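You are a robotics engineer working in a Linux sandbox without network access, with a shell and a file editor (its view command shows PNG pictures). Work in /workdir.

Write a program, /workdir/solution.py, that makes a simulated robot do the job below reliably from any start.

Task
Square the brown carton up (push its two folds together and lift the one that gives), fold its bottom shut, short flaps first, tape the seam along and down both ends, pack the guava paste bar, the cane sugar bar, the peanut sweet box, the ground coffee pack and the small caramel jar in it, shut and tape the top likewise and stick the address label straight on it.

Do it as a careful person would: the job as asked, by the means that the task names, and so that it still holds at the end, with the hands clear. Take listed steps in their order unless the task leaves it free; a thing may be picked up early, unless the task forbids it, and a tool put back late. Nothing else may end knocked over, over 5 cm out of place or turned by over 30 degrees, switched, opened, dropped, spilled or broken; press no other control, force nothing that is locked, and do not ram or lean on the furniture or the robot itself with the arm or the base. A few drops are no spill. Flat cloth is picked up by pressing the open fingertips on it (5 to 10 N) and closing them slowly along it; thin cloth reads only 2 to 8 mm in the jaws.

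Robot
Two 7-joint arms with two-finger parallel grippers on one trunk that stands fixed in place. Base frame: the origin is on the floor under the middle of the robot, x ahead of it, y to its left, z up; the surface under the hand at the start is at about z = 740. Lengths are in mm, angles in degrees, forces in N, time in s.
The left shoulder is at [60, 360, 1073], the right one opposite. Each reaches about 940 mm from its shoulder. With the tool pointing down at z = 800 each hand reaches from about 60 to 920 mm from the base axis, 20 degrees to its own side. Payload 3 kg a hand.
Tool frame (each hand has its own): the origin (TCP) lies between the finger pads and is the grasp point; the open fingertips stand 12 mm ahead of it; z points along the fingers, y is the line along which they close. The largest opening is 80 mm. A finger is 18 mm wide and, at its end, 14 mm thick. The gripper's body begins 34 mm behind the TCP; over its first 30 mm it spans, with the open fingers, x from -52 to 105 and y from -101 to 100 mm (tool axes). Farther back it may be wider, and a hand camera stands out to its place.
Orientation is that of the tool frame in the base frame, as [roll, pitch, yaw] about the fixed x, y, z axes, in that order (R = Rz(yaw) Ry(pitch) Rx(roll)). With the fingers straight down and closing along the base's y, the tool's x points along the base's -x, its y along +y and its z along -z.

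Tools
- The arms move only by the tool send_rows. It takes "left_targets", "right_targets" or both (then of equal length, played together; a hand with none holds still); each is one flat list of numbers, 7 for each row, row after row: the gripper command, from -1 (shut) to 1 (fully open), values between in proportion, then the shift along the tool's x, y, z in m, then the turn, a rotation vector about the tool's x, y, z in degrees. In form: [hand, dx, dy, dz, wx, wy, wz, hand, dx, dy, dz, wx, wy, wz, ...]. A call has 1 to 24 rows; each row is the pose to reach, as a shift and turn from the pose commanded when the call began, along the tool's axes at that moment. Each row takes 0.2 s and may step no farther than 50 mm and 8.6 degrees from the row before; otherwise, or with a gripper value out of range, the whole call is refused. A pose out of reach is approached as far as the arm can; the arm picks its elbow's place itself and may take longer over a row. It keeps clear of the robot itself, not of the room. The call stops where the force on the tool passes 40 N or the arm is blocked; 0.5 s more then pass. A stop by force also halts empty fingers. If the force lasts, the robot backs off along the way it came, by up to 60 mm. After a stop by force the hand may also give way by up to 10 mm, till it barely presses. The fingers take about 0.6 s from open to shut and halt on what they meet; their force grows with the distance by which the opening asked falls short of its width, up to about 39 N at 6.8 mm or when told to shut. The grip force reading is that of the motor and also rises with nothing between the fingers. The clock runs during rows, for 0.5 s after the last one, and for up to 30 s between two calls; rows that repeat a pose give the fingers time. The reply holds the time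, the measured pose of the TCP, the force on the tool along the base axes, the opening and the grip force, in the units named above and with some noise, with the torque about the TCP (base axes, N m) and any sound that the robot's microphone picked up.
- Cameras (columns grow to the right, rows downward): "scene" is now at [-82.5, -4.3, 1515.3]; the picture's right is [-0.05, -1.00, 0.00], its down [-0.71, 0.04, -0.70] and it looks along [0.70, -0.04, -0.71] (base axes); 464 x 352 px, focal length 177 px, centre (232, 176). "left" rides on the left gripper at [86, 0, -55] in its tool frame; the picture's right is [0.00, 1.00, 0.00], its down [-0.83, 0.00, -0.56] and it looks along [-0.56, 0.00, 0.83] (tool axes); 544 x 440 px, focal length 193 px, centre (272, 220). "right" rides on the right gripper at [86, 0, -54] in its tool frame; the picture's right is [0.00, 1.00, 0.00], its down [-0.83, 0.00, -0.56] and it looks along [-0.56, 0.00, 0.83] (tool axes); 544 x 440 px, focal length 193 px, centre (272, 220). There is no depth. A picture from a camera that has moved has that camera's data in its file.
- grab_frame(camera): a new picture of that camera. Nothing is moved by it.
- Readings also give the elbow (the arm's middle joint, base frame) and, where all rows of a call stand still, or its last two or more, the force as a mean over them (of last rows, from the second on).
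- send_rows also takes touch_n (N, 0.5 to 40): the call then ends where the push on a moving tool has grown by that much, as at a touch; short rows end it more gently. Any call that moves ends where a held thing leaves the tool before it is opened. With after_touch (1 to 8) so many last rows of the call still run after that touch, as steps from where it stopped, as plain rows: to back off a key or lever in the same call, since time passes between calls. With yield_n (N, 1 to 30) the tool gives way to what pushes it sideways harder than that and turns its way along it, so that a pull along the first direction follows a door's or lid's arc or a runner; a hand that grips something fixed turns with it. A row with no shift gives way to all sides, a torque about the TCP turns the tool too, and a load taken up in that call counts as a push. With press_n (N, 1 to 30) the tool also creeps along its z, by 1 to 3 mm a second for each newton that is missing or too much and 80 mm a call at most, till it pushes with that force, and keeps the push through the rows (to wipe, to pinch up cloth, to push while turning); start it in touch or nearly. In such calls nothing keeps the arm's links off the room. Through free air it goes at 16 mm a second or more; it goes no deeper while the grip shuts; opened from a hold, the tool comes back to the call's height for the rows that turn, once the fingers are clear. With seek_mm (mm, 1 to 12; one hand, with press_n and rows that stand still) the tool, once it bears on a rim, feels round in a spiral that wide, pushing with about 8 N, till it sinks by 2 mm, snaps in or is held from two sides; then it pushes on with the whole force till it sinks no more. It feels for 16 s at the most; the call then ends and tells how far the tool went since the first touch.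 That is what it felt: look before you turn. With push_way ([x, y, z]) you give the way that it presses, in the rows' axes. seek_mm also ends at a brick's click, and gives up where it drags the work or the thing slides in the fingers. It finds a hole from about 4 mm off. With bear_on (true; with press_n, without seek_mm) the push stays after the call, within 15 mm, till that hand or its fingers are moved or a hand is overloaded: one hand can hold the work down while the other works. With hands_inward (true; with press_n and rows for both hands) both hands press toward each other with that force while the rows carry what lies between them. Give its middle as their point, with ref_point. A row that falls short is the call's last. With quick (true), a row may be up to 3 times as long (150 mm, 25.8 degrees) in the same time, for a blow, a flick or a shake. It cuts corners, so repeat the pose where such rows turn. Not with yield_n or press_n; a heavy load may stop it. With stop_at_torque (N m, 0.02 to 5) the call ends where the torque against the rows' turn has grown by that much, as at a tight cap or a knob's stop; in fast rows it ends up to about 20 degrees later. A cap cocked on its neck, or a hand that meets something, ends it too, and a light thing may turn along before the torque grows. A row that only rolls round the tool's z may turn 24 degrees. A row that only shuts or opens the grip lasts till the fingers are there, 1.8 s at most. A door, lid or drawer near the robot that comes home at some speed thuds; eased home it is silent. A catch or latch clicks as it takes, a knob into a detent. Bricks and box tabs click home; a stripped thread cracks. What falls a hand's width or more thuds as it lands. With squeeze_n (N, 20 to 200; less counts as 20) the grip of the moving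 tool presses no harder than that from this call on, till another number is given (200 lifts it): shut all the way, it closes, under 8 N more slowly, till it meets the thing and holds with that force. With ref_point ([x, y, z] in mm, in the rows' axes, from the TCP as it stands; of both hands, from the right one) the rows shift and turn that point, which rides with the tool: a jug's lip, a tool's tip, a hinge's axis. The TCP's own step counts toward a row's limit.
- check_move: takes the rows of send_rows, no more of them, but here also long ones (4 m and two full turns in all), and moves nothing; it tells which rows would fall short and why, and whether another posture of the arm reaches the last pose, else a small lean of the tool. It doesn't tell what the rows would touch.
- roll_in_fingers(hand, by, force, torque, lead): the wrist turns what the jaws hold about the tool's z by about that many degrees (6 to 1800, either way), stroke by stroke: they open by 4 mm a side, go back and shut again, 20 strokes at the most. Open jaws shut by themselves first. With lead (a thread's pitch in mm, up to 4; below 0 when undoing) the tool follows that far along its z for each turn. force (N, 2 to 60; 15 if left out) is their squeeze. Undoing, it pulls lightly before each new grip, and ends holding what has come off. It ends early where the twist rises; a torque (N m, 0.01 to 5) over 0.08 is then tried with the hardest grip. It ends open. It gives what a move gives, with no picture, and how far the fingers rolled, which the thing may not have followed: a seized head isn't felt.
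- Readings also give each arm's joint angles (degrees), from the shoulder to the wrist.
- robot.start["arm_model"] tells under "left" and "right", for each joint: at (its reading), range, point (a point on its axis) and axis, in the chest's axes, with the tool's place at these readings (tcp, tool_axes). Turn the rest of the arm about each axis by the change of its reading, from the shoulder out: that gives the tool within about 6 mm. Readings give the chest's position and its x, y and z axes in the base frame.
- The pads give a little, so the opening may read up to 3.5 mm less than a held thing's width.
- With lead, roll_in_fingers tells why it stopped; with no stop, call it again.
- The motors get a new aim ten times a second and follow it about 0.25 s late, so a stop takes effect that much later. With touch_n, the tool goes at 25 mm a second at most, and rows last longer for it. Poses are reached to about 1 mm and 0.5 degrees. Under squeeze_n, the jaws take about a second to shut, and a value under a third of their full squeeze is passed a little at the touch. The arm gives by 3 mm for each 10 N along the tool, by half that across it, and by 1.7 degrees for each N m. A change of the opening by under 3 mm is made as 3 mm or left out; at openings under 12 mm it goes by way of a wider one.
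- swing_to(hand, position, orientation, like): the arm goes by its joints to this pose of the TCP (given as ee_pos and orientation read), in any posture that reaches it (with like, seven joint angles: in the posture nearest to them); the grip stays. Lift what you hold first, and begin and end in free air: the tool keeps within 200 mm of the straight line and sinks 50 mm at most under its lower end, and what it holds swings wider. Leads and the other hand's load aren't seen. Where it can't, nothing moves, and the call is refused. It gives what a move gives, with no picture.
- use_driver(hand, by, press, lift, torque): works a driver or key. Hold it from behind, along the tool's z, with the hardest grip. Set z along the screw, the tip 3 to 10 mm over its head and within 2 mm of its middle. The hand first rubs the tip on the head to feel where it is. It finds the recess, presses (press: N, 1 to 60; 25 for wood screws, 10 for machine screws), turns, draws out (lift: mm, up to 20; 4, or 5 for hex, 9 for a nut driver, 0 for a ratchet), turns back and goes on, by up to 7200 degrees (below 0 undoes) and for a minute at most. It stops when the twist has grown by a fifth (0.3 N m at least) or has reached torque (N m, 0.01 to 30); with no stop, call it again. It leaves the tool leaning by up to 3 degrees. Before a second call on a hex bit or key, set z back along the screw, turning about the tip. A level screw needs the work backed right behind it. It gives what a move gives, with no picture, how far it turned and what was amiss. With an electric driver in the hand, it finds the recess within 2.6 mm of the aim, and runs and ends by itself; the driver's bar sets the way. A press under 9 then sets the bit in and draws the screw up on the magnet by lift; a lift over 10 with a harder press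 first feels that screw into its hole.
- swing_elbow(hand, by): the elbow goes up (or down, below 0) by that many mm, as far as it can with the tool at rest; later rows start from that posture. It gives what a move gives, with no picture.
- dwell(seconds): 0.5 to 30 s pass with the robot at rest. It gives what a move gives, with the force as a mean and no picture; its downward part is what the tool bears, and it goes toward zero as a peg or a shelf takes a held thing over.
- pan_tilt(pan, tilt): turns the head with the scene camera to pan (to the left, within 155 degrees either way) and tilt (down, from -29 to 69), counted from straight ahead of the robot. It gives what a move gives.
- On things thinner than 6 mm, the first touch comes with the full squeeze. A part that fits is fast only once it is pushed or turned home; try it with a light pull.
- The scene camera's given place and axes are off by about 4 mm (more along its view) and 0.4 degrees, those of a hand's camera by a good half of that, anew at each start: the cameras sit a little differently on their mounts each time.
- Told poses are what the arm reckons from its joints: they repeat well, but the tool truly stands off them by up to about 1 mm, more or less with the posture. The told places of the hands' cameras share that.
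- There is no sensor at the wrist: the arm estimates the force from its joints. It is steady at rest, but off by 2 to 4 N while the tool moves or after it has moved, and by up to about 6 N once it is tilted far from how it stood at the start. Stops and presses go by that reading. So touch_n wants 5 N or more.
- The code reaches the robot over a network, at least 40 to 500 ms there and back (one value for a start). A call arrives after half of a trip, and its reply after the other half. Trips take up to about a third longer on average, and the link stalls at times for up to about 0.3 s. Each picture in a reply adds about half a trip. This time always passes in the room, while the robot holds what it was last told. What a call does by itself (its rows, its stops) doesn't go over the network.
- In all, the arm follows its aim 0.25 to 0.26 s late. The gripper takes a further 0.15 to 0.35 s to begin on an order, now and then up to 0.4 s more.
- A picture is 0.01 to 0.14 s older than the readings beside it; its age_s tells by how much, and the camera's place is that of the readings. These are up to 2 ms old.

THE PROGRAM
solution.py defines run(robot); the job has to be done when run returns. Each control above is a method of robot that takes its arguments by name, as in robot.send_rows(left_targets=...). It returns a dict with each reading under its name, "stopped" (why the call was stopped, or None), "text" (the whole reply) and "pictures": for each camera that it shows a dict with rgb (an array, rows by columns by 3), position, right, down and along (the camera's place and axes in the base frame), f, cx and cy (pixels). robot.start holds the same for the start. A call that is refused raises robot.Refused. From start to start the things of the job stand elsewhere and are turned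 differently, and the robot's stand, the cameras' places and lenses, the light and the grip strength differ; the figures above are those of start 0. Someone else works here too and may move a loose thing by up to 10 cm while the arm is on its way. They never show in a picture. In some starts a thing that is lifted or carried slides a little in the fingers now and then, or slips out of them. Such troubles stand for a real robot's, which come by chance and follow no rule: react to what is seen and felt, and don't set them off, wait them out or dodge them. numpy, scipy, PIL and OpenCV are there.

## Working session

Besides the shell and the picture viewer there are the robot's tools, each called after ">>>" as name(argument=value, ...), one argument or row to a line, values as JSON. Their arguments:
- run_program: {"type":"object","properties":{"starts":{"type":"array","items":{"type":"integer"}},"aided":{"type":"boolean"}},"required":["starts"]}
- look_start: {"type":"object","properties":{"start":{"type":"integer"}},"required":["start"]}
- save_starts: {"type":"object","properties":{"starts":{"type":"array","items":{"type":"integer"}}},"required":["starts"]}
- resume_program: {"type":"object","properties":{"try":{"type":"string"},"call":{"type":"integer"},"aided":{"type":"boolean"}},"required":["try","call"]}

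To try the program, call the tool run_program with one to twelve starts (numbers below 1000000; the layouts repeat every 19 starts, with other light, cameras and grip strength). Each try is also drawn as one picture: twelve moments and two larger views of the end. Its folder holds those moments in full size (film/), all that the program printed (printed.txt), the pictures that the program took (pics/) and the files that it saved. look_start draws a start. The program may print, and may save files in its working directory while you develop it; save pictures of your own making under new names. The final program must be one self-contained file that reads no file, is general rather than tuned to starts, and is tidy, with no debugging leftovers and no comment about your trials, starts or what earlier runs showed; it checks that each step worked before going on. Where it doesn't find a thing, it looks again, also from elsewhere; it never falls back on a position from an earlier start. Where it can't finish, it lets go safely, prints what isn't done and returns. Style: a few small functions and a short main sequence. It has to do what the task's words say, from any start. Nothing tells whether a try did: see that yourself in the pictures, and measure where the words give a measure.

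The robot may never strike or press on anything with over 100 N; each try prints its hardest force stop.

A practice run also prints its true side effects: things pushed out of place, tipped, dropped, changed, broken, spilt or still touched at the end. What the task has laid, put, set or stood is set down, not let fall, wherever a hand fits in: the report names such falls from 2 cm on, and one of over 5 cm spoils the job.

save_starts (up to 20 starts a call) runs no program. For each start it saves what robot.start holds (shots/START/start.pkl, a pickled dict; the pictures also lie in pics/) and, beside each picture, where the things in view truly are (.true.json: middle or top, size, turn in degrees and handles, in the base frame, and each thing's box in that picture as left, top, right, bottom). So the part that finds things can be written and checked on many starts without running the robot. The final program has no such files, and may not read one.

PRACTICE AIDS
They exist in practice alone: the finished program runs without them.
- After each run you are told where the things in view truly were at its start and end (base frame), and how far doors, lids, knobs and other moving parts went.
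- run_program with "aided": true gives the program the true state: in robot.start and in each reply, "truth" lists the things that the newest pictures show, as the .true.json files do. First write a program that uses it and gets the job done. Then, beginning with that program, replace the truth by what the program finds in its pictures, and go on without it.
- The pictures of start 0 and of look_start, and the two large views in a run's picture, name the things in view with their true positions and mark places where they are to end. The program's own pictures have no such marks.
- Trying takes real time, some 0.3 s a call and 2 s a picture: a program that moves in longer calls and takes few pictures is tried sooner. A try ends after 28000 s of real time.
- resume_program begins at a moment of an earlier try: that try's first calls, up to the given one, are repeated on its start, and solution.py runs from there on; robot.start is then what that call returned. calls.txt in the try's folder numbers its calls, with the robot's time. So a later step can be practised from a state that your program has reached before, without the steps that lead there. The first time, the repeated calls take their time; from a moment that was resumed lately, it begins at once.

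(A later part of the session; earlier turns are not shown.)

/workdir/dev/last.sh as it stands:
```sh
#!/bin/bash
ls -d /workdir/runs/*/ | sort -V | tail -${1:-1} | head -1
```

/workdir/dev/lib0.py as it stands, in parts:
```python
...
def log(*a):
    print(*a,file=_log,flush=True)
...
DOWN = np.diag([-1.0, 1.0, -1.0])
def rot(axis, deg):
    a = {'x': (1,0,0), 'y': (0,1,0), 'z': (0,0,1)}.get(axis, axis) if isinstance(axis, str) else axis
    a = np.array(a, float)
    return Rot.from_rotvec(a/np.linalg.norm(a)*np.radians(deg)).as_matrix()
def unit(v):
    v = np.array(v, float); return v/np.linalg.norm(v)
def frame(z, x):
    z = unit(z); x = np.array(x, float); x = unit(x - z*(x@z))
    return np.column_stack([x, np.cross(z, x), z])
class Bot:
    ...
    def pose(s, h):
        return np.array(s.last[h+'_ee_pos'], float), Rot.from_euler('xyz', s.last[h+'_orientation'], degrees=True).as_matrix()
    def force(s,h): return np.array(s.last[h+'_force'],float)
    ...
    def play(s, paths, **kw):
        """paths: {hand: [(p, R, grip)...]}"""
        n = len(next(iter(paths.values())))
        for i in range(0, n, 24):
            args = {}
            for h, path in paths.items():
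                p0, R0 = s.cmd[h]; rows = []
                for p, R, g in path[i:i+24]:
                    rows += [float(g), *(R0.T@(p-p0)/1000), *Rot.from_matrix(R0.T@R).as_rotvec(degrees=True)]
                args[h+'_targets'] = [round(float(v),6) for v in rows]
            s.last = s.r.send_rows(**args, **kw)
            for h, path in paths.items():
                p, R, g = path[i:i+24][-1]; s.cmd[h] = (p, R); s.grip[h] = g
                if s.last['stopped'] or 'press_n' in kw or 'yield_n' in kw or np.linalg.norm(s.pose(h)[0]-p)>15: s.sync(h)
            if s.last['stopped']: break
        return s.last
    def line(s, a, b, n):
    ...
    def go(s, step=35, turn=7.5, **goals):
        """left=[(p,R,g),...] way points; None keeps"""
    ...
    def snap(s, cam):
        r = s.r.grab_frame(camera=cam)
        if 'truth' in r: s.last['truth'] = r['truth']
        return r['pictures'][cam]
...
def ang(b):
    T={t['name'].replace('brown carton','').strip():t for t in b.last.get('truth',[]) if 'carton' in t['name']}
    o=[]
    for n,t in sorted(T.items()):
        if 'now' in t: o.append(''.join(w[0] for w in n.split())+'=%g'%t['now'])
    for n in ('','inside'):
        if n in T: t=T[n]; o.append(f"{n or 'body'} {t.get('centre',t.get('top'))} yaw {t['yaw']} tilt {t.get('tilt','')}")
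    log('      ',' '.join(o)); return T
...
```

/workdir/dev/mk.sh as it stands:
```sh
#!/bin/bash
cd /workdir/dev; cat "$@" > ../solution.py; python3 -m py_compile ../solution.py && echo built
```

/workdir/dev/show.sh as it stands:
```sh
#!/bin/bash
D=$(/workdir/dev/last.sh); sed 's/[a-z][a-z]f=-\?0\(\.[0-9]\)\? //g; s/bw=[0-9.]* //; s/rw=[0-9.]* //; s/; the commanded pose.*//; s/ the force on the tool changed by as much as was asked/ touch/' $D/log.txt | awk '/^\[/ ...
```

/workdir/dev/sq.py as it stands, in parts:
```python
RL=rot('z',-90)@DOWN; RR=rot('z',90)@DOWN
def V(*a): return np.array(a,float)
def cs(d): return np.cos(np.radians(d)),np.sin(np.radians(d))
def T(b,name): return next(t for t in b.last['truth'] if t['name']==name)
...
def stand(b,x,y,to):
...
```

>>> run_program(
  starts=[17],
  aided=true,
)

```text
start 17: the program ran to its end; ended at 83 s after 34 calls; force stops 1, the hardest at 40 N; side effects: none; picture: runs/017_start17/film.png
truly, at the start (base frame, mm): guava paste bar middle [888.0, 256.0, 756.0], turned 135.0 degrees; brown carton inside top [665.0, 75.0, 828.0], turned -90.0 degrees; cane sugar bar middle [648.0, 271.0, 754.0], turned -12.0 degrees; peanut sweet box middle [821.0, 438.0, 757.0], turned -116.0 degrees; ground coffee pack middle [712.0, 410.0, 759.0], turned -14.0 degrees; small caramel jar middle [658.0, 490.0, 770.0], turned -168.0 degrees; address label middle [695.0, -485.0, 815.0], turned -90.0 degrees; brown carton back wall middle [710.0, -95.0, 752.0], turned to 178.0 degrees (shut 90.0, open 0.0); brown carton back bottom flap middle [616.0, -95.0, 752.0], turned to 0.0 degrees (shut 90.0, open 0.0); brown carton back top flap middle [804.0, -95.0, 752.0], turned to 0.0 degrees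 (shut 90.0, open 0.0); brown carton left bottom flap middle [620.0, 110.0, 749.0], turned to 0.0 degrees (shut 90.0, open 0.0); red tape gun middle [724.0, -316.0, 769.0], turned 2.0 degrees; brown carton front bottom flap middle [616.0, 75.0, 742.0], turned to 0.0 degrees (shut 90.0, open 0.0); brown carton left wall middle [710.0, 110.0, 749.0], turned to 2.0 degrees (shut 90.0, open 0.0); brown carton front top flap middle [804.0, 75.0, 742.0], turned to 0.0 degrees (shut 90.0, open 0.0)
truly, at the end (base frame, mm): brown carton middle [679.0, 56.0, 876.0], turned 179.0 degrees; guava paste bar middle [888.0, 256.0, 756.0], turned 135.0 degrees; brown carton inside top [678.0, -31.0, 921.0], turned 179.0 degrees; cane sugar bar middle [648.0, 271.0, 754.0], turned -12.0 degrees; peanut sweet box middle [821.0, 438.0, 757.0], turned -116.0 degrees; ground coffee pack middle [712.0, 410.0, 759.0], turned -14.0 degrees; small caramel jar middle [658.0, 490.0, 770.0], turned -168.0 degrees; address label middle [695.0, -485.0, 815.0], turned -90.0 degrees; brown carton back bottom flap middle [661.0, -117.0, 970.0], turned to -0.2 degrees (shut 90.0, open 0.0); brown carton right bottom flap middle [548.0, -29.0, 966.0], turned to 0.1 degrees (shut 90.0, open 0.0); brown carton left bottom flap middle [792.0, -33.0, 966.0], turned to -0.0 degrees (shut 90.0, open 0.0); brown carton back wall middle [661.0, -117.0, 876.0], turned to 95.3 degrees (shut 90.0, open 0.0); brown carton front bottom flap middle [679.0, 56.0, 970.0], turned to 0.3 degrees (shut 90.0, open 0.0); brown carton right wall middle [548.0, -29.0, 876.0], turned to 84.7 degrees (shut 90.0, open 0.0); brown carton left wall middle [792.0, -33.0, 876.0], turned to 84.7 degrees (shut 90.0, open 0.0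); brown carton back top flap middle [661.0, -117.0, 783.0], turned to -0.0 degrees (shut 90.0, open 0.0)
truly, parts that move: brown carton back wall turns from 90 (shut) to 0 (open) degrees: 178 at the start, 45 to 178 on the way, 95.3 at the end; brown carton back bottom flap turns from 90 (shut) to 0 (open) degrees: 0 at the start, -3 to 1.8 on the way, -0.2 at the end; brown carton back top flap turns from 90 (shut) to 0 (open) degrees: 0 at the start, 0 to 0 on the way, -0 at the end; brown carton left bottom flap turns from 90 (shut) to 0 (open) degrees: 0 at the start, 0 to 0 on the way, -0 at the end; brown carton front bottom flap turns from 90 (shut) to 0 (open) degrees: 0 at the start, 0 to 0.3 on the way, 0.3 at the end; brown carton left wall turns from 90 (shut) to 0 (open) degrees: 2 at the start, 2 to 135 on the way, 84.7 at the end; brown carton front top flap turns from 90 (shut) to 0 (open) degrees: 0 at the start, 0 to 0.2 on the way, 0.2 at the end; brown carton left top flap turns from 90 (shut) to 0 (open) degrees: 0 at the start, 0 to 0 on the way, 0 at the end
```

```bash
cd /workdir/dev; ./show.sh 330 | tail -n +6 | grep -v "guava\|sugar\|peanut\|coffee\|jar\|label"
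```

```text
[ltop] t=27.2 l:[585.6  32.3 929.5] F[0.2 0.9 0.9] w50.0 r:[ 586.9 -155.9  907.6] F[ 0.7 -1.6 13.5] w50.2 | lw=87.6 inside [542.0, -17.0, 828.0] yaw -90.0 tilt 
[bear] t=29.5 l:[585.7  32.1 929.3] F[-2.6  1.3 12.3] w50.0 r:[ 586.8 -156.3  907.6] F[ 1.4 -2.8 11.2] w50.0 | lw=87.4 inside [542.0, -16.0, 828.0] yaw -90.0 tilt 
[bear] t=33.5 l:[585.7  30.9 929.3] F[-0.1  1.1  1.2] w50.0 r:[ 584.9 -104.1  929. ] F[-2.9 -0.9 12.2] w50.0 stops so far: 1, the hardest at 40 N | lw=87.2 inside [542.0, -16.0, 828.0] yaw -90.0 tilt 
[136] t=41.8 r:[585.4  16.8 879.6] F[-0.4  0.2  5.3] w50.0 stops so far: 1, the hardest at 40 N | lw=135 inside [543.0, -24.0, 828.0] yaw -90.0 tilt 
[dwell] t=46.5 r:[585.8  17.2 879.6] F[-0.3  0.9 11.2] w50.0 stops so far: 1, the hardest at 40 N | lw=135 inside [543.0, -23.0, 828.0] yaw -90.0 tilt 
[93] t=50.3 r:[586.1 -94.5 892.9] F[1.  2.8 0.7] w50.0 stops so far: 1, the hardest at 40 N | lw=128.3 inside [545.0, -119.0, 828.0] yaw -87.0 tilt  | lw=93 inside [545.0, -119.0, 828.0] yaw -87.0 tilt  | lw=89.5 body [589.0, -117.0, 742.0] yaw -87.0 tilt 0 inside [545.0, -119.0, 828.0] yaw -87.0 tilt 
[at flap] t=64.5 r:[ 467.5 -117.8  914.7] F[-1.8  0.6  0.2] w40.0 stops so far: 1, the hardest at 40 N
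[pinch] t=67.6 r:[ 467.3 -118.   914.8] F[-1.7  0.3  0.6] w3.2 stops so far: 1, the hardest at 40 N | lw=89.4 body [589.0, -117.0, 742.0] yaw -87.0 tilt 0 inside [545.0, -119.0, 828.0] yaw -87.0 tilt 
[lift] t=69.7 r:[ 467.4 -117.4 1084.5] F[-0.6  0.1 -3.2] w3.2 stops so far: 1, the hardest at 40 N | bbf=1.8 lw=88.7 body [582.0, -114.0, 908.0] yaw -87.0 tilt 2 inside [541.0, -116.0, 997.0] yaw -87.0 tilt 
[hang] t=75.6 r:[ 659.6 -115.3 1084.6] F[-0.7  2.7 -1.6] w3.2 stops so far: 1, the hardest at 40 N | bbf=-3 lw=84.9 body [673.0, 53.0, 952.0] yaw -180.0 tilt 86 inside [671.0, -30.0, 1002.0] yaw -180.0 tilt 
[down] t=78.6 r:[ 660.7 -115.6 1003. ] F[1.2 1.7 7.1] w3.2 stops so far: 1, the hardest at 40 N | lw=84.8 inside [672.0, -29.0, 925.0] yaw 180.0 tilt  | lw=84.7 inside [678.0, -31.0, 921.0] yaw 179.0 tilt 
      {'name': 'brown carton inside', 'top': [678.0, -31.0, 921.0], 'size': [228.0, 158.0], 'yaw': 179.0}
      {'name': 'brown carton back bottom flap', 'centre': [661.0, -117.0, 970.0], 'handles': [[622.0, -117.0, 1005.0]], 'axis': [-1.0, 0.01, 0.0], 'pivot': [661.0, -117.0, 927.0], 'now': -0.2}
      {'name': 'brown carton right bottom flap', 'centre': [548.0, -29.0, 966.0], 'handles': [[551.0, -2.0, 1001.0]], 'axis': [0.11, 0.99, 0.0], 'pivot': [548.0, -29.0, 923.0], 'now': 0.1}
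      {'name': 'brown carton left bottom flap', 'centre': [792.0, -33.0, 966.0], 'handles': [[789.0, -60.0, 1001.0]], 'axis': [-0.11, -0.99, 0.0], 'pivot': [792.0, -33.0, 923.0], 'now': -0.0}
      {'name': 'brown carton back wall', 'centre': [661.0, -117.0, 876.0], 'axis': [0.0, 0.0, 1.0], 'pivot': [541.0, -113.0, 876.0], 'now': 95.3}
      {'name': 'brown carton front bottom flap', 'centre': [679.0, 56.0, 970.0], 'handles': [[718.0, 55.0, 1005.0]], 'axis': [1.0, -0.01, 0.0], 'pivot': [679.0, 56.0, 927.0], 'now': 0.3}
      {'name': 'brown carton right wall', 'centre': [548.0, -29.0, 876.0], 'axis': [0.0, 0.0, 1.0], 'pivot': [559.0, 56.0, 876.0], 'now': 84.7}
      {'name': 'brown carton left wall', 'centre': [792.0, -33.0, 876.0], 'axis': [0.0, 0.0, 1.0], 'pivot': [781.0, -117.0, 876.0], 'now': 84.7}
      {'name': 'brown carton back top flap', 'centre': [661.0, -117.0, 783.0], 'handles': [[661.0, -117.0, 748.0]], 'axis': [1.0, -0.01, 0.0], 'pivot': [661.0, -117.0, 826.0], 'now': -0.0}
      {'name': 'brown carton right top flap', 'centre': [548.0, -29.0, 787.0], 'handles': [[548.0, -29.0, 752.0]], 'axis': [-0.11, -0.99, 0.0], 'pivot': [548.0, -29.0, 830.0], 'now': -0.0}
```

```bash
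cd /workdir/dev; python - <<'E'
s=open('lib0.py').read()
s=s.replace("            if s.last['stopped']: break\n","            if s.last['stopped'] or 'out of reach' in s.last['text'] or 'leant' in s.last['text']: log('!!',[x for x in s.last['text'].split('\\n') if 'stopped in' in x or 'out of reach' in x or 'leant' in x], {h:s.pose(h)[0] for h in paths})\n            if s.last['stopped'] or any(np.linalg.norm(s.pose(h)[0]-paths[h][i:i+24][-1][0])>45 for h in paths): break\n")
open('lib0.py','w').write(s)
E
cat > e8.py <<'E'
def flaps(b,tag,h='left'):
    log(tag,b.last['t'],'F',b.force(h),'T',b.last[h+'_wrist_torque'],b.pose(h)[0]); ang(b)
def run(robot):
    b = Bot(robot)
    b.go(right=((560,-330,1100),))
    H=V(792,-58,923); R0=rot('z',-6.3)@RL; ax=R0[:,0]
    def P(phi,r=72):
        Q=rot(ax,-phi); return (H+Q@V(0,0,r),Q@R0)
    b.go(left=[(H+(0,0,170),R0,0),P(0)]); b.go(left=(None,None,-1)); b.play({'left':[(*P(0),-1)]*4}); b.snap('scene'); flaps(b,'pinched')
    for phi in (5,10,20,30,45):
        b.go(left=P(phi),turn=4); b.last=b.r.dwell(seconds=.5); flaps(b,phi)
    b.go(left=(None,None,.6)); b.go(left=P(35,150)); flaps(b,'released')
    b.last=b.r.dwell(seconds=3); b.snap('scene'); flaps(b,'released')
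E
./mk.sh lib0.py sq.py e8.py; cat ../runs/017_start17/calls.txt | tail -22 | tr '\n' ';'
```

```text
built
13 31.5 s send_rows;14 33.5 s send_rows;15 36.2 s send_rows;16 41.8 s send_rows;17 46.5 s send_rows;18 50.3 s send_rows;19 51.6 s send_rows;20 54.4 s dwell;21 54.6 s grab_frame;22 60.4 s send_rows;23 64.5 s send_rows;24 66.0 s send_rows;25 67.6 s send_rows;26 69.7 s send_rows;27 70.0 s grab_frame;28 75.6 s send_rows;29 75.9 s grab_frame;30 78.6 s send_rows;31 78.8 s grab_frame;32 80.9 s send_rows;33 82.3 s send_rows;34 82.5 s grab_frame;
```

>>> resume_program(
  try="runs/017_start17",
  call=34,
  aided=true,
)

```text
start 17: the program crashed; ended at 90 s after 4 calls; force stops 1, the hardest at 40 N; side effects: none; picture: runs/018_start17/film.png
truly, at the start (base frame, mm): guava paste bar middle [888.0, 256.0, 756.0], turned 135.0 degrees; brown carton inside top [665.0, 75.0, 828.0], turned -90.0 degrees; cane sugar bar middle [648.0, 271.0, 754.0], turned -12.0 degrees; peanut sweet box middle [821.0, 438.0, 757.0], turned -116.0 degrees; ground coffee pack middle [712.0, 410.0, 759.0], turned -14.0 degrees; small caramel jar middle [658.0, 490.0, 770.0], turned -168.0 degrees; address label middle [695.0, -485.0, 815.0], turned -90.0 degrees; brown carton back wall middle [710.0, -95.0, 752.0], turned to 178.0 degrees (shut 90.0, open 0.0); brown carton back bottom flap middle [616.0, -95.0, 752.0], turned to 0.0 degrees (shut 90.0, open 0.0); brown carton back top flap middle [804.0, -95.0, 752.0], turned to 0.0 degrees (shut 90.0, open 0.0); brown carton left bottom flap middle [620.0, 110.0, 749.0], turned to 0.0 degrees (shut 90.0, open 0.0); red tape gun middle [724.0, -316.0, 769.0], turned 2.0 degrees; brown carton front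 bottom flap middle [616.0, 75.0, 742.0], turned to 0.0 degrees (shut 90.0, open 0.0); brown carton left wall middle [710.0, 110.0, 749.0], turned to 2.0 degrees (shut 90.0, open 0.0); brown carton front top flap middle [804.0, 75.0, 742.0], turned to 0.0 degrees (shut 90.0, open 0.0)
truly, at the end (base frame, mm): brown carton middle [679.0, 56.0, 876.0], turned 179.0 degrees; guava paste bar middle [888.0, 256.0, 756.0], turned 135.0 degrees; brown carton inside top [678.0, -31.0, 921.0], turned 179.0 degrees; cane sugar bar middle [648.0, 271.0, 754.0], turned -12.0 degrees; peanut sweet box middle [821.0, 438.0, 757.0], turned -116.0 degrees; ground coffee pack middle [712.0, 410.0, 759.0], turned -14.0 degrees; small caramel jar middle [658.0, 490.0, 770.0], turned -168.0 degrees; address label middle [695.0, -485.0, 815.0], turned -90.0 degrees; brown carton left bottom flap middle [792.0, -33.0, 966.0], turned to -0.0 degrees (shut 90.0, open 0.0); brown carton front bottom flap middle [679.0, 56.0, 970.0], turned to 0.3 degrees (shut 90.0, open 0.0); brown carton back bottom flap middle [661.0, -117.0, 970.0], turned to -0.2 degrees (shut 90.0, open 0.0); brown carton left wall middle [792.0, -33.0, 876.0], turned to 84.7 degrees (shut 90.0, open 0.0); brown carton right bottom flap middle [548.0, -29.0, 966.0], turned to 0.1 degrees (shut 90.0, open 0.0); brown carton back wall middle [661.0, -117.0, 876.0], turned to 95.3 degrees (shut 90.0, open 0.0); brown carton right wall middle [548.0, -29.0, 876.0], turned to 84.7 degrees (shut 90.0, open 0.0); brown carton left top flap middle [792.0, -33.0, 787.0], turned to 0.0 degrees (shut 90.0, open 0.0)
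truly, parts that move: brown carton back wall turns from 90 (shut) to 0 (open) degrees: 178 at the start, 45 to 178 on the way, 95.3 at the end; brown carton back bottom flap turns from 90 (shut) to 0 (open) degrees: 0 at the start, -3 to 1.8 on the way, -0.2 at the end; brown carton back top flap turns from 90 (shut) to 0 (open) degrees: 0 at the start, 0 to 0 on the way, -0 at the end; brown carton left bottom flap turns from 90 (shut) to 0 (open) degrees: 0 at the start, 0 to 0 on the way, -0 at the end; brown carton front bottom flap turns from 90 (shut) to 0 (open) degrees: 0 at the start, 0 to 0.3 on the way, 0.3 at the end; brown carton left wall turns from 90 (shut) to 0 (open) degrees: 2 at the start, 2 to 135 on the way, 84.7 at the end; brown carton front top flap turns from 90 (shut) to 0 (open) degrees: 0 at the start, 0 to 0.5 on the way, 0.5 at the end; brown carton left top flap turns from 90 (shut) to 0 (open) degrees: 0 at the start, 0 to 0 on the way, 0 at the end
Traceback (most recent call last):
  File "solution.py", line 159, in run
    b.go(left=[(H+(0,0,170),R0,0),P(0)]); b.go(left=(None,None,-1)); b.play({'left':[(*P(0),-1)]*4}); b.snap('scene'); flaps(b,'pinched')
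                                                                     ~~~~~~^^^^^^^^^^^^^^^^^^^^^^^^^
  File "solution.py", line 37, in play
    s.last = s.r.send_rows(**args, **kw)
             ~~~~~~~~~~~~~^^^^^^^^^^^^^^
Refused: row 1 steps farther than a row can; nothing moved
```

```bash
cd /workdir/dev; ./show.sh 330
```

```text
!! ['left hand out of reach, approached as far as the arm can: row 11 (row 11: the arm is stretched; short by 11.0 mm and 0.0 degrees)'] {'left': array([ 749.7,    6.5, 1080.3])}
```

```bash
cd /workdir/dev; cat > e8.py <<'E'
def flaps(b,tag,h='right'):
    log(tag,b.last['t'],'F',b.force(h),'T',b.last[h+'_wrist_torque'],b.pose(h)[0]); ang(b)
def run(robot):
    b = Bot(robot)
    H=V(795,-8,923); R0=rot('z',-6.3)@RR; ax=-R0[:,0]*np.sign(-R0[1,0])
    def P(phi,r=72):
        Q=rot(ax,-phi); return (H+Q@V(0,0,r),Q@R0)
    b.go(right=[(P(15,130)[0],P(15)[1],.5),P(0,100),P(0)]); b.go(right=(None,None,-1)); b.play({'right':[(*P(0),-1)]*4}); b.snap('scene'); flaps(b,'pinched')
    for phi in (5,10,20,30,45):
        b.go(right=P(phi),turn=4); b.last=b.r.dwell(seconds=.5); flaps(b,phi)
    b.go(right=(None,None,.6)); b.go(right=P(35,150)); flaps(b,'released')
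    b.last=b.r.dwell(seconds=3); b.snap('scene'); flaps(b,'released')
E
./mk.sh lib0.py sq.py e8.py
```

```text
built
```

>>> resume_program(
  try="runs/017_start17",
  call=34,
  aided=true,
)

```text
start 17: the program ran to its end; ended at 110 s after 18 calls; force stops 0; side effects: none; picture: runs/019_start17/film.png
truly, at the start (base frame, mm): guava paste bar middle [888.0, 256.0, 756.0], turned 135.0 degrees; brown carton inside top [665.0, 75.0, 828.0], turned -90.0 degrees; cane sugar bar middle [648.0, 271.0, 754.0], turned -12.0 degrees; peanut sweet box middle [821.0, 438.0, 757.0], turned -116.0 degrees; ground coffee pack middle [712.0, 410.0, 759.0], turned -14.0 degrees; small caramel jar middle [658.0, 490.0, 770.0], turned -168.0 degrees; address label middle [695.0, -485.0, 815.0], turned -90.0 degrees; brown carton back wall middle [710.0, -95.0, 752.0], turned to 178.0 degrees (shut 90.0, open 0.0); brown carton back bottom flap middle [616.0, -95.0, 752.0], turned to 0.0 degrees (shut 90.0, open 0.0); brown carton back top flap middle [804.0, -95.0, 752.0], turned to 0.0 degrees (shut 90.0, open 0.0); brown carton left bottom flap middle [620.0, 110.0, 749.0], turned to 0.0 degrees (shut 90.0, open 0.0); red tape gun middle [724.0, -316.0, 769.0], turned 2.0 degrees; brown carton front bottom flap middle [616.0, 75.0, 742.0], turned to 0.0 degrees (shut 90.0, open 0.0); brown carton left wall middle [710.0, 110.0, 749.0], turned to 2.0 degrees (shut 90.0, open 0.0); brown carton front top flap middle [804.0, 75.0, 742.0], turned to 0.0 degrees (shut 90.0, open 0.0)
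truly, at the end (base frame, mm): brown carton middle [693.0, 58.0, 876.0], turned 179.0 degrees; guava paste bar middle [888.0, 256.0, 756.0], turned 135.0 degrees; brown carton inside top [691.0, -28.0, 921.0], turned 179.0 degrees; cane sugar bar middle [648.0, 271.0, 754.0], turned -12.0 degrees; peanut sweet box middle [821.0, 438.0, 757.0], turned -116.0 degrees; ground coffee pack middle [712.0, 410.0, 759.0], turned -14.0 degrees; small caramel jar middle [658.0, 490.0, 770.0], turned -168.0 degrees; address label middle [695.0, -485.0, 815.0], turned -90.0 degrees; brown carton front bottom flap middle [693.0, 59.0, 970.0], turned to -0.4 degrees (shut 90.0, open 0.0); brown carton left bottom flap middle [806.0, -31.0, 966.0], turned to -1.3 degrees (shut 90.0, open 0.0); brown carton back bottom flap middle [673.0, -114.0, 970.0], turned to -0.2 degrees (shut 90.0, open 0.0); brown carton right bottom flap middle [561.0, -25.0, 966.0], turned to 0.1 degrees (shut 90.0, open 0.0); brown carton left wall middle [805.0, -31.0, 876.0], turned to 84.4 degrees (shut 90.0, open 0.0); brown carton back wall middle [673.0, -114.0, 876.0], turned to 95.6 degrees (shut 90.0, open 0.0); brown carton right wall middle [561.0, -26.0, 876.0], turned to 84.4 degrees (shut 90.0, open 0.0); brown carton front top flap middle [693.0, 58.0, 783.0], turned to 1.0 degrees (shut 90.0, open 0.0)
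truly, parts that move: brown carton back wall turns from 90 (shut) to 0 (open) degrees: 178 at the start, 95.3 to 178 on the way, 95.6 at the end; brown carton back bottom flap turns from 90 (shut) to 0 (open) degrees: 0 at the start, -0.2 to 0 on the way, -0.2 at the end; brown carton back top flap turns from 90 (shut) to 0 (open) degrees: 0 at the start, 0 to 0 on the way, 0 at the end; brown carton left bottom flap turns from 90 (shut) to 0 (open) degrees: 0 at the start, -1.3 to 0 on the way, -1.3 at the end; brown carton front bottom flap turns from 90 (shut) to 0 (open) degrees: 0 at the start, -0.4 to 0.3 on the way, -0.4 at the end; brown carton left wall turns from 90 (shut) to 0 (open) degrees: 2 at the start, 2 to 84.7 on the way, 84.4 at the end; brown carton front top flap turns from 90 (shut) to 0 (open) degrees: 0 at the start, 0 to 1 on the way, 1 at the end; brown carton right bottom flap turns from 90 (shut) to 0 (open) degrees: 0.1 at the start, 0.1 to 0.1 on the way, 0.1 at the end
```

```bash
cd /workdir/dev; ./show.sh 330
```

```text
!! ['right hand out of reach, approached as far as the arm can: row 14 (row 14: the arm is stretched; short by 16.0 mm and 6.0 degrees)'] {'right': array([ 782.1,   -6.1, 1032.4])}
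!! ['right hand out of reach, approached as far as the arm can: row 1 (row 1: the arm is stretched; short by 35.0 mm and 5.0 degrees)'] {'right': array([ 783.7,   -7.3, 1027.5])}
pinched 89.1 F [ 1.   0.1 -0.7] T [0.14, -0.1, -0.07] [ 783.7   -7.3 1027.5] | lw=84.7 body [679.0, 56.0, 876.0] yaw 179.0 tilt 90 inside [678.0, -31.0, 921.0] yaw 179.0 tilt 
5 91.7 F [ 2.   0.7 25.7] T [-0.45, 0.02, -0.01] [ 789.3   -6.1 1014.5] | lw=84.7 body [681.0, 56.0, 878.0] yaw 179.0 tilt 90 inside [681.0, -31.0, 923.0] yaw 179.0 tilt 
10 94.1 F [ 1.   1.8 -0.1] T [-0.03, 0.16, -0.15] [781.7  -7.4 974.4] | ftf=1 lbf=-1.3 lw=84.4 body [693.0, 56.0, 876.0] yaw 178.0 tilt 90 inside [690.0, -31.0, 921.0] yaw 178.0 tilt 
20 96.7 F [ 0.5  1.2 -0.6] T [0.05, 0.0, -0.07] [770.6  -5.  991. ] | ftf=1 lbf=-1.3 lw=84.4 body [693.0, 56.0, 876.0] yaw 178.0 tilt 90 inside [690.0, -31.0, 921.0] yaw 178.0 tilt 
30 99.4 F [0.3 1.  0.9] T [0.19, 0.05, 0.08] [759.7  -4.1 985. ] | ftf=1 lbf=-1.3 lw=84.4 body [693.0, 56.0, 876.0] yaw 178.0 tilt 90 inside [690.0, -31.0, 921.0] yaw 178.0 tilt 
45 102.4 F [ 0.1  1.  -0.5] T [-0.01, -0.12, -0.08] [744.2  -2.3 973.5] | ftf=1 lbf=-1.3 lw=84.4 body [693.0, 58.0, 876.0] yaw 179.0 tilt 90 inside [691.0, -28.0, 921.0] yaw 179.0 tilt 
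released 105.3 F [ 0.   1.  -1.2] T [0.17, 0.06, -0.11] [ 708.8    1.8 1044.7] | ftf=1 lbf=-1.3 lw=84.4 body [693.0, 58.0, 876.0] yaw 179.0 tilt 90 inside [691.0, -28.0, 921.0] yaw 179.0 tilt 
released 109.0 F [-0.4  1.  -1.7] T [0.08, -0.01, -0.16] [ 708.9    2.1 1045.2] | ftf=1 lbf=-1.3 lw=84.4 body [693.0, 58.0, 876.0] yaw 179.0 tilt 90 inside [691.0, -28.0, 921.0] yaw 179.0 tilt 
```

```bash
cd /workdir/dev; cat > e8.py <<'E'
def flaps(b,tag,h='right'):
    log(tag,b.last['t'],'F',b.force(h),'T',b.last[h+'_wrist_torque'],b.pose(h)[0]); ang(b)
def run(robot):
    b = Bot(robot)
    R1=rot('y',90)@b.cmd['right'][1]; q=V(618,-116,1085)
    b.go(right=[(q+(0,60,0),R1),(q,DOWN)])
    b.go(right=(q+(0,0,-1085+740+272-15+7),),step=10)
    b.go(right=(None,None,-.3)); b.go(right=(b.cmd['right'][0]+(0,0,80),)); b.snap('scene'); ang(b)
    f=T(b,'brown carton left bottom flap'); ax=-unit(f['axis']); H=V(*f['pivot'])+25*ax
    R0=frame((0,0,-1),-ax)
    def P(phi,r=72):
        Q=rot(ax,-phi); return (H+Q@V(0,0,r),Q@R0)
    b.go(right=[(P(0,130)[0],P(0)[1],.5),P(0)]); b.go(right=(None,None,-1)); b.play({'right':[(*P(0),-1)]*4}); b.snap('scene'); flaps(b,'pinched')
    for phi in (5,10,20,30,45):
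        b.go(right=P(phi),turn=4); b.last=b.r.dwell(seconds=.5); flaps(b,phi)
    b.go(right=(None,None,.6)); b.go(right=P(35,150)); flaps(b,'released')
    b.last=b.r.dwell(seconds=3); b.snap('scene'); flaps(b,'released')
E
./mk.sh lib0.py sq.py e8.py
```

```text
built
```

>>> resume_program(
  try="runs/017_start17",
  call=27,
  aided=true,
)

```text
start 17: the program ran to its end; ended at 110 s after 24 calls; force stops 1, the hardest at 40 N; side effects: none; picture: runs/020_start17/film.png
truly, at the start (base frame, mm): guava paste bar middle [888.0, 256.0, 756.0], turned 135.0 degrees; brown carton inside top [665.0, 75.0, 828.0], turned -90.0 degrees; cane sugar bar middle [648.0, 271.0, 754.0], turned -12.0 degrees; peanut sweet box middle [821.0, 438.0, 757.0], turned -116.0 degrees; ground coffee pack middle [712.0, 410.0, 759.0], turned -14.0 degrees; small caramel jar middle [658.0, 490.0, 770.0], turned -168.0 degrees; address label middle [695.0, -485.0, 815.0], turned -90.0 degrees; brown carton back wall middle [710.0, -95.0, 752.0], turned to 178.0 degrees (shut 90.0, open 0.0); brown carton back bottom flap middle [616.0, -95.0, 752.0], turned to 0.0 degrees (shut 90.0, open 0.0); brown carton back top flap middle [804.0, -95.0, 752.0], turned to 0.0 degrees (shut 90.0, open 0.0); brown carton left bottom flap middle [620.0, 110.0, 749.0], turned to 0.0 degrees (shut 90.0, open 0.0); red tape gun middle [724.0, -316.0, 769.0], turned 2.0 degrees; brown carton front bottom flap middle [616.0, 75.0, 742.0], turned to 0.0 degrees (shut 90.0, open 0.0); brown carton left wall middle [710.0, 110.0, 749.0], turned to 2.0 degrees (shut 90.0, open 0.0); brown carton front top flap middle [804.0, 75.0, 742.0], turned to 0.0 degrees (shut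 90.0, open 0.0)
truly, at the end (base frame, mm): brown carton middle [629.0, 57.0, 876.0], turned -180.0 degrees; guava paste bar middle [888.0, 256.0, 756.0], turned 135.0 degrees; brown carton inside top [630.0, -29.0, 921.0], turned -180.0 degrees; cane sugar bar middle [648.0, 271.0, 754.0], turned -12.0 degrees; peanut sweet box middle [821.0, 438.0, 757.0], turned -116.0 degrees; ground coffee pack middle [712.0, 410.0, 759.0], turned -14.0 degrees; small caramel jar middle [658.0, 490.0, 770.0], turned -168.0 degrees; address label middle [695.0, -485.0, 815.0], turned -90.0 degrees; brown carton front bottom flap middle [629.0, 58.0, 970.0], turned to -1.4 degrees (shut 90.0, open 0.0); brown carton left bottom flap middle [728.0, -28.0, 964.0], turned to 21.1 degrees (shut 90.0, open 0.0); brown carton back bottom flap middle [615.0, -116.0, 970.0], turned to -0.2 degrees (shut 90.0, open 0.0); brown carton right bottom flap middle [501.0, -30.0, 966.0], turned to 0.3 degrees (shut 90.0, open 0.0); brown carton left wall middle [744.0, -29.0, 876.0], turned to 85.0 degrees (shut 90.0, open 0.0); brown carton back wall middle [615.0, -116.0, 876.0], turned to 95.0 degrees (shut 90.0, open 0.0); brown carton right wall middle [500.0, -30.0, 876.0], turned to 85.0 degrees (shut 90.0, open 0.0); brown carton front top flap middle [629.0, 56.0, 783.0], turned to 1.1 degrees (shut 90.0, open 0.0)
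truly, parts that move: brown carton back wall turns from 90 (shut) to 0 (open) degrees: 178 at the start, 45 to 178 on the way, 95 at the end; brown carton back bottom flap turns from 90 (shut) to 0 (open) degrees: 0 at the start, -3 to 1.8 on the way, -0.2 at the end; brown carton back top flap turns from 90 (shut) to 0 (open) degrees: 0 at the start, 0 to 0 on the way, 0 at the end; brown carton left bottom flap turns from 90 (shut) to 0 (open) degrees: 0 at the start, 0 to 44.2 on the way, 21.1 at the end; brown carton front bottom flap turns from 90 (shut) to 0 (open) degrees: 0 at the start, -2 to 0.3 on the way, -1.4 at the end; brown carton left wall turns from 90 (shut) to 0 (open) degrees: 2 at the start, 2 to 135 on the way, 85 at the end; brown carton front top flap turns from 90 (shut) to 0 (open) degrees: 0 at the start, 0 to 1.1 on the way, 1.1 at the end; brown carton left top flap turns from 90 (shut) to 0 (open) degrees: 0 at the start, 0 to 0 on the way, 0 at the end
```

```bash
cd /workdir/dev; ./show.sh 330
```

```text
 | lw=85 inside [634.0, -31.0, 921.0] yaw -180.0 tilt 
pinched 89.3 F [0.8 1.9 1.4] T [0.01, 0.21, 0.14] [751.4  -7.  995.1] | lw=85 inside [635.0, -31.0, 921.0] yaw -180.0 tilt 
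5 92.1 F [1.5 2.6 0.6] T [-0.2, 0.14, 0.09] [744.3  -6.3 994.8] | lbf=4.7 lw=84.8 inside [634.0, -30.0, 921.0] yaw 180.0 tilt 
10 94.5 F [0.9 2.2 0.2] T [-0.06, 0.19, -0.12] [738.6  -6.3 994. ] | lbf=9.1 lw=84.8 inside [633.0, -31.0, 921.0] yaw 180.0 tilt 
20 97.1 F [-0.5  1.3  2.7] T [-0.01, 0.13, -0.03] [726.6  -4.9 991.5] | lbf=18.3 lw=85 inside [632.0, -31.0, 921.0] yaw 180.0 tilt 
30 99.7 F [0.6 1.6 3. ] T [0.32, 0.25, 0.06] [715.5  -3.9 986.3] | lbf=28.6 lw=84.8 inside [633.0, -31.0, 921.0] yaw 180.0 tilt 
45 102.5 F [0.1 0.  3.6] T [0.16, -0.05, 0.05] [700.1  -2.2 974.8] | fbf=-2 lbf=44.2 lw=84.8 inside [634.0, -31.0, 921.0] yaw 180.0 tilt 
!! ['the right forearm leant on something, up to 5 N'] {'right': array([700.6,  -2.9, 973.9])}
released 105.4 F [-0.9  0.7 -2.3] T [0.12, -0.13, -0.02] [ 665.     0.6 1045.2] | fbf=-1.4 ftf=1.1 lbf=21.1 lw=85 inside [630.0, -29.0, 921.0] yaw -180.0 tilt 
released 109.2 F [-0.5  1.8 -0.3] T [-0.17, 0.07, -0.12] [ 664.9    1.  1045.6] | fbf=-1.4 ftf=1.1 lbf=21.1 lw=85 inside [630.0, -29.0, 921.0] yaw -180.0 tilt 
```

```bash
cd /workdir/dev; cat > e8.py <<'E'
def flaps(b,tag,h='right'):
    log(tag,b.last['t'],'F',b.force(h),b.pose(h)[0]); ang(b)
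def run(robot):
    b = Bot(robot); b.snap('scene')
    f=T(b,'brown carton left bottom flap'); H=V(*f['pivot'])+(0,-25,0)
    R=rot('x',-28)@RR   # camera side (-y) raised
    log(R)
    def P(phi,r=68):
        c,s=cs(phi); tip=H+r*V(-s,0,c)+V(c,0,s)*(2+7*max(c,0))+(0,0,4)
        return (tip-12*R[:,2],R,-1)
    b.go(right=[(H+(-30,0,140),R,-1),(P(21)[0]+(10,0,50),),(P(21)[0]+(8,0,0),)])
    for top in (60,90,110,130):
        b.go(right=[P(t) for t in range(25 if top==60 else top-45,top+1,5)]); flaps(b,'at %d'%top)
        b.go(right=[P(t) for t in range(top,top-50,-10)]); flaps(b,'released')
        b.last=b.r.dwell(seconds=3); b.snap('scene'); flaps(b,'later')
E
./mk.sh lib0.py sq.py e8.py; tail -3 ../runs/020_start17/calls.txt
```

```text
built
49 105.4 s send_rows
50 109.2 s dwell
51 109.4 s grab_frame
```

```bash
cd /workdir/dev; sed -i "s/R=rot('x',-28)@RR .*/R=rot('x',28)@RL/; s/(0,-25,0)/(0,25,0)/; /log(R)/d" e8.py; sed -i 's/b.go(right=\[(H+(-30,0,140),R,-1)/b.go(right=[((620,-60,1120),DOWN,-1),(H+(-30,0,160),R,-1)/' e8.py; ./mk.sh lib0.py sq.py e8.py
```

```text
built
```

>>> resume_program(
  try="runs/020_start17",
  call=51,
  aided=true,
)

```text
start 17: the program ran to its end; ended at 152 s after 19 calls; force stops 0; side effects: sweets carton left bottom is still touched; picture: runs/021_start17/film.png
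truly, at the start (base frame, mm): guava paste bar middle [888.0, 256.0, 756.0], turned 135.0 degrees; brown carton inside top [665.0, 75.0, 828.0], turned -90.0 degrees; cane sugar bar middle [648.0, 271.0, 754.0], turned -12.0 degrees; peanut sweet box middle [821.0, 438.0, 757.0], turned -116.0 degrees; ground coffee pack middle [712.0, 410.0, 759.0], turned -14.0 degrees; small caramel jar middle [658.0, 490.0, 770.0], turned -168.0 degrees; address label middle [695.0, -485.0, 815.0], turned -90.0 degrees; brown carton back wall middle [710.0, -95.0, 752.0], turned to 178.0 degrees (shut 90.0, open 0.0); brown carton back bottom flap middle [616.0, -95.0, 752.0], turned to 0.0 degrees (shut 90.0, open 0.0); brown carton back top flap middle [804.0, -95.0, 752.0], turned to 0.0 degrees (shut 90.0, open 0.0); brown carton left bottom flap middle [620.0, 110.0, 749.0], turned to 0.0 degrees (shut 90.0, open 0.0); red tape gun middle [724.0, -316.0, 769.0], turned 2.0 degrees; brown carton front bottom flap middle [616.0, 75.0, 742.0], turned to 0.0 degrees (shut 90.0, open 0.0); brown carton left wall middle [710.0, 110.0, 749.0], turned to 2.0 degrees (shut 90.0, open 0.0); brown carton front top flap middle [804.0, 75.0, 742.0], turned to 0.0 degrees (shut 90.0, open 0.0)
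truly, at the end (base frame, mm): brown carton middle [619.0, 56.0, 876.0], turned 178.0 degrees; guava paste bar middle [888.0, 256.0, 756.0], turned 135.0 degrees; brown carton inside top [616.0, -30.0, 921.0], turned 178.0 degrees; cane sugar bar middle [648.0, 271.0, 754.0], turned -12.0 degrees; peanut sweet box middle [821.0, 438.0, 757.0], turned -116.0 degrees; ground coffee pack middle [712.0, 410.0, 759.0], turned -14.0 degrees; small caramel jar middle [658.0, 490.0, 770.0], turned -168.0 degrees; brown carton left bottom flap middle [691.0, -31.0, 923.0], turned to 90.0 degrees (shut 90.0, open 0.0); brown carton left wall middle [734.0, -34.0, 876.0], turned to 87.7 degrees (shut 90.0, open 0.0); brown carton front bottom flap middle [619.0, 57.0, 970.0], turned to -1.4 degrees (shut 90.0, open 0.0); brown carton back bottom flap middle [607.0, -118.0, 970.0], turned to -1.4 degrees (shut 90.0, open 0.0); brown carton back wall middle [607.0, -117.0, 876.0], turned to 92.3 degrees (shut 90.0, open 0.0); brown carton left top flap middle [734.0, -34.0, 787.0], turned to -0.0 degrees (shut 90.0, open 0.0); brown carton front top flap middle [619.0, 56.0, 783.0], turned to 0.4 degrees (shut 90.0, open 0.0); brown carton right bottom flap middle [491.0, -26.0, 966.0], turned to 0.3 degrees (shut 90.0, open 0.0); brown carton right wall middle [491.0, -27.0, 876.0], turned to 87.7 degrees (shut 90.0, open 0.0)
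truly, parts that move: brown carton back wall turns from 90 (shut) to 0 (open) degrees: 178 at the start, 91.3 to 178 on the way, 92.3 at the end; brown carton back bottom flap turns from 90 (shut) to 0 (open) degrees: 0 at the start, -3 to 1.8 on the way, -1.4 at the end; brown carton back top flap turns from 90 (shut) to 0 (open) degrees: 0 at the start, 0 to 0 on the way, 0 at the end; brown carton left bottom flap turns from 90 (shut) to 0 (open) degrees: 0 at the start, 0 to 149.1 on the way, 90 at the end; brown carton front bottom flap turns from 90 (shut) to 0 (open) degrees: 0 at the start, -2.7 to 0.3 on the way, -1.4 at the end; brown carton left wall turns from 90 (shut) to 0 (open) degrees: 2 at the start, 2 to 88.7 on the way, 87.7 at the end; brown carton front top flap turns from 90 (shut) to 0 (open) degrees: 0 at the start, 0 to 1.1 on the way, 0.4 at the end; brown carton right bottom flap turns from 90 (shut) to 0 (open) degrees: 0.1 at the start, 0.1 to 0.3 on the way, 0.3 at the end
```

```bash
cd /workdir/dev; ./show.sh 330
```

```text
at 60 120.1 F [1.8 1.7 5.4] [688.7 -10.  979. ] | fbf=-2.7 lbf=53.5 lw=85.4 body [612.0, 56.0, 876.0] yaw -179.0 tilt 90 inside [613.0, -31.0, 921.0] yaw -179.0 tilt 
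released 122.0 F [ 0.   1.6 -0.2] [ 729.2  -10.  1004. ] | fbf=-1.5 ftf=1.1 lbf=24.9 lw=85 body [612.0, 57.0, 876.0] yaw -179.0 tilt 90 inside [613.0, -30.0, 921.0] yaw -179.0 tilt 
later 125.8 F [-0.1  1.8  0.2] [ 729.4  -10.1 1004.5] | fbf=-1.5 ftf=1.1 lbf=24.9 lw=85 body [612.0, 57.0, 876.0] yaw -179.0 tilt 90 inside [613.0, -30.0, 921.0] yaw -179.0 tilt 
at 90 128.9 F [-1.2  0.7  5.1] [675.6  -9.9 941.1] | fbf=-1.5 lbf=88.6 lw=87.7 body [606.0, 60.0, 877.0] yaw 180.0 tilt 90 inside [605.0, -27.0, 921.0] yaw 180.0 tilt 
released 130.7 F [-0.5  0.5  1.4] [696.4  -9.6 986.6] | fbf=-1.5 lbf=44.4 lw=87.6 body [606.0, 60.0, 876.0] yaw 180.0 tilt 90 inside [605.0, -27.0, 921.0] yaw 180.0 tilt 
later 134.4 F [-0.4  0.5  1.3] [696.5  -9.6 986.7] | fbf=-1.5 lbf=44.4 lw=87.6 body [606.0, 60.0, 876.0] yaw 180.0 tilt 90 inside [605.0, -27.0, 921.0] yaw 180.0 tilt 
at 110 137.6 F [0.1 2.2 6.4] [680.9  -9.7 919.9] | fbf=-1.5 lbf=121.8 lw=87.8 body [606.0, 60.0, 876.0] yaw 180.0 tilt 90 inside [605.0, -26.0, 921.0] yaw 180.0 tilt 
released 139.3 F [ 0.8  0.7 -0.9] [682.3  -9.9 965.5] | fbf=-1.5 lbf=65.9 lw=87.8 body [607.0, 60.0, 876.0] yaw 179.0 tilt 90 inside [606.0, -26.0, 921.0] yaw 179.0 tilt 
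later 143.1 F [ 1.1  0.6 -0.7] [682.3  -9.9 965.4] | fbf=-1.5 lbf=65.9 lw=87.7 body [607.0, 60.0, 876.0] yaw 179.0 tilt 90 inside [606.0, -26.0, 921.0] yaw 179.0 tilt 
at 130 146.2 F [-2.8  1.7  7.9] [690.9  -9.8 899.3] | bbf=-2.9 fbf=-1.4 lbf=149.1 lw=85.6 body [613.0, 58.0, 877.0] yaw 180.0 tilt 90 inside [612.0, -29.0, 922.0] yaw 180.0 tilt 
released 148.0 F [ 0.3  1.2 -0.4] [676.6 -10.6 940. ] | bbf=-1.4 fbf=-1.4 lbf=90 lw=87.7 body [619.0, 56.0, 876.0] yaw 178.0 tilt 90 inside [616.0, -30.0, 921.0] yaw 178.0 tilt 
later 151.7 F [ 0.2  1.2 -0.5] [676.6 -10.4 939.9] | bbf=-1.4 fbf=-1.4 lbf=90 lw=87.7 body [619.0, 56.0, 876.0] yaw 178.0 tilt 90 inside [616.0, -30.0, 921.0] yaw 178.0 tilt 
```

```bash
cd /workdir/dev
cat > e8.py <<'E'
def flaps(b,tag,hs=('right',)):
    log(f'[{tag}]',b.last['t'],*[f'F{b.force(h)} {b.pose(h)[0]}' for h in hs]); ang(b)
def short(b,name,sg,top):
    b.snap('scene')
    f=T(b,'brown carton %s bottom flap'%name); H=V(*f['pivot'])+(0,25,0)
    R=rot('x',28)@RL
    def P(phi):
        c,s=cs(phi); r=np.interp(phi,[0,60,100],[78,55,60]); tip=H+r*V(-sg*s,0,c)+2*V(sg*c,0,s)
        return (tip+(sg*14,7,15),R,-1)
    b.go(right=[(H+(-sg*30,0,170),R,-1),(P(-8)[0]+(0,0,50),),P(-8)])
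    for a,z in ((0,30),(35,60),(65,top)):
        b.go(right=[P(t) for t in range(a,z+1,5)]); flaps(b,'at %d'%z)
    b.go(right=[P(t) for t in range(top,30,-10)]+[(H+(-sg*30,0,170),)]); flaps(b,'released')
def run(robot):
    b = Bot(robot)
    b.go(right=((620,-60,1120),DOWN,-1))
    short(b,'left',1,100); short(b,'right',-1,100)
    b.snap('scene')
    Hl=V(*T(b,'brown carton front bottom flap')['pivot']); Hr=V(*T(b,'brown carton back bottom flap')['pivot'])
    def P(H,sg,phi):
        R=rot('x',-sg*35)@(RL if sg>0 else RR); c,s=cs(phi); r=60
        return (H+r*V(0,-sg*s,c)+V(0,sg*c,s)*12+(0,sg*4,5),R,.25)
    both=lambda ts,dz=0: dict(left=[(P(Hl,1,t)[0]+(0,0,dz),)+P(Hl,1,t)[1:] for t in ts],right=[(P(Hr,-1,t)[0]+(0,0,dz),)+P(Hr,-1,t)[1:] for t in ts])
    b.go(**both([-15],100)); b.go(**both([-15])); 
    for a in (0,15,30,45,60,75):
        b.go(**both(range(a,a+16,3))); flaps(b,'long %d'%(a+15),('left','right'))
        if b.last['stopped']: break
    b.go(**both(range(a,0,-10))); b.go(**both([0],100)); b.snap('scene'); flaps(b,'rel')
E
./mk.sh lib0.py sq.py e8.py; sed -n 28,36p ../runs/020_start17/calls.txt
```

```text
built
28 75.7 s send_rows
29 76.6 s send_rows
30 79.2 s send_rows
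31 80.7 s send_rows
32 82.1 s send_rows
33 82.3 s grab_frame
34 86.0 s send_rows
35 87.8 s send_rows
36 89.3 s send_rows
```

>>> resume_program(
  try="runs/020_start17",
  call=33,
  aided=true,
)

```text
start 17: the program ran to its end; ended at 123 s after 21 calls; force stops 2, the hardest at 55 N; side effects: none; picture: runs/022_start17/film.png
truly, at the start (base frame, mm): guava paste bar middle [888.0, 256.0, 756.0], turned 135.0 degrees; brown carton inside top [665.0, 75.0, 828.0], turned -90.0 degrees; cane sugar bar middle [648.0, 271.0, 754.0], turned -12.0 degrees; peanut sweet box middle [821.0, 438.0, 757.0], turned -116.0 degrees; ground coffee pack middle [712.0, 410.0, 759.0], turned -14.0 degrees; small caramel jar middle [658.0, 490.0, 770.0], turned -168.0 degrees; address label middle [695.0, -485.0, 815.0], turned -90.0 degrees; brown carton back wall middle [710.0, -95.0, 752.0], turned to 178.0 degrees (shut 90.0, open 0.0); brown carton back bottom flap middle [616.0, -95.0, 752.0], turned to 0.0 degrees (shut 90.0, open 0.0); brown carton back top flap middle [804.0, -95.0, 752.0], turned to 0.0 degrees (shut 90.0, open 0.0); brown carton left bottom flap middle [620.0, 110.0, 749.0], turned to 0.0 degrees (shut 90.0, open 0.0); red tape gun middle [724.0, -316.0, 769.0], turned 2.0 degrees; brown carton front bottom flap middle [616.0, 75.0, 742.0], turned to 0.0 degrees (shut 90.0, open 0.0); brown carton left wall middle [710.0, 110.0, 749.0], turned to 2.0 degrees (shut 90.0, open 0.0); brown carton front top flap middle [804.0, 75.0, 742.0], turned to 0.0 degrees (shut 90.0, open 0.0)
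truly, at the end (base frame, mm): brown carton middle [625.0, 53.0, 876.0], turned -180.0 degrees; guava paste bar middle [888.0, 256.0, 756.0], turned 135.0 degrees; brown carton inside top [625.0, -34.0, 921.0], turned -180.0 degrees; cane sugar bar middle [648.0, 271.0, 754.0], turned -12.0 degrees; peanut sweet box middle [821.0, 438.0, 757.0], turned -116.0 degrees; ground coffee pack middle [712.0, 410.0, 759.0], turned -14.0 degrees; small caramel jar middle [658.0, 490.0, 770.0], turned -168.0 degrees; address label middle [695.0, -485.0, 815.0], turned -90.0 degrees; brown carton back bottom flap middle [625.0, -120.0, 970.0], turned to 1.1 degrees (shut 90.0, open 0.0); brown carton front bottom flap middle [625.0, 52.0, 970.0], turned to 1.1 degrees (shut 90.0, open 0.0); brown carton right bottom flap middle [537.0, -34.0, 951.0], turned to 50.5 degrees (shut 90.0, open 0.0); brown carton left bottom flap middle [715.0, -34.0, 952.0], turned to 48.0 degrees (shut 90.0, open 0.0); brown carton back wall middle [625.0, -121.0, 876.0], turned to 90.2 degrees (shut 90.0, open 0.0); brown carton right wall middle [503.0, -34.0, 876.0], turned to 89.8 degrees (shut 90.0, open 0.0); brown carton left wall middle [747.0, -34.0, 876.0], turned to 89.8 degrees (shut 90.0, open 0.0); brown carton back top flap middle [625.0, -121.0, 783.0], turned to -0.1 degrees (shut 90.0, open 0.0)
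truly, parts that move: brown carton back wall turns from 90 (shut) to 0 (open) degrees: 178 at the start, 90.2 to 178 on the way, 90.2 at the end; brown carton back bottom flap turns from 90 (shut) to 0 (open) degrees: 0 at the start, -3 to 3.5 on the way, 1.1 at the end; brown carton back top flap turns from 90 (shut) to 0 (open) degrees: 0 at the start, -0.1 to 0 on the way, -0.1 at the end; brown carton left bottom flap turns from 90 (shut) to 0 (open) degrees: 0 at the start, 0 to 48.2 on the way, 48 at the end; brown carton front bottom flap turns from 90 (shut) to 0 (open) degrees: 0 at the start, -1.5 to 3.5 on the way, 1.1 at the end; brown carton left wall turns from 90 (shut) to 0 (open) degrees: 2 at the start, 2 to 89.9 on the way, 89.8 at the end; brown carton front top flap turns from 90 (shut) to 0 (open) degrees: 0 at the start, 0 to 3.2 on the way, 1 at the end; brown carton right bottom flap turns from 90 (shut) to 0 (open) degrees: 0.1 at the start, 0 to 99 on the way, 50.5 at the end
```

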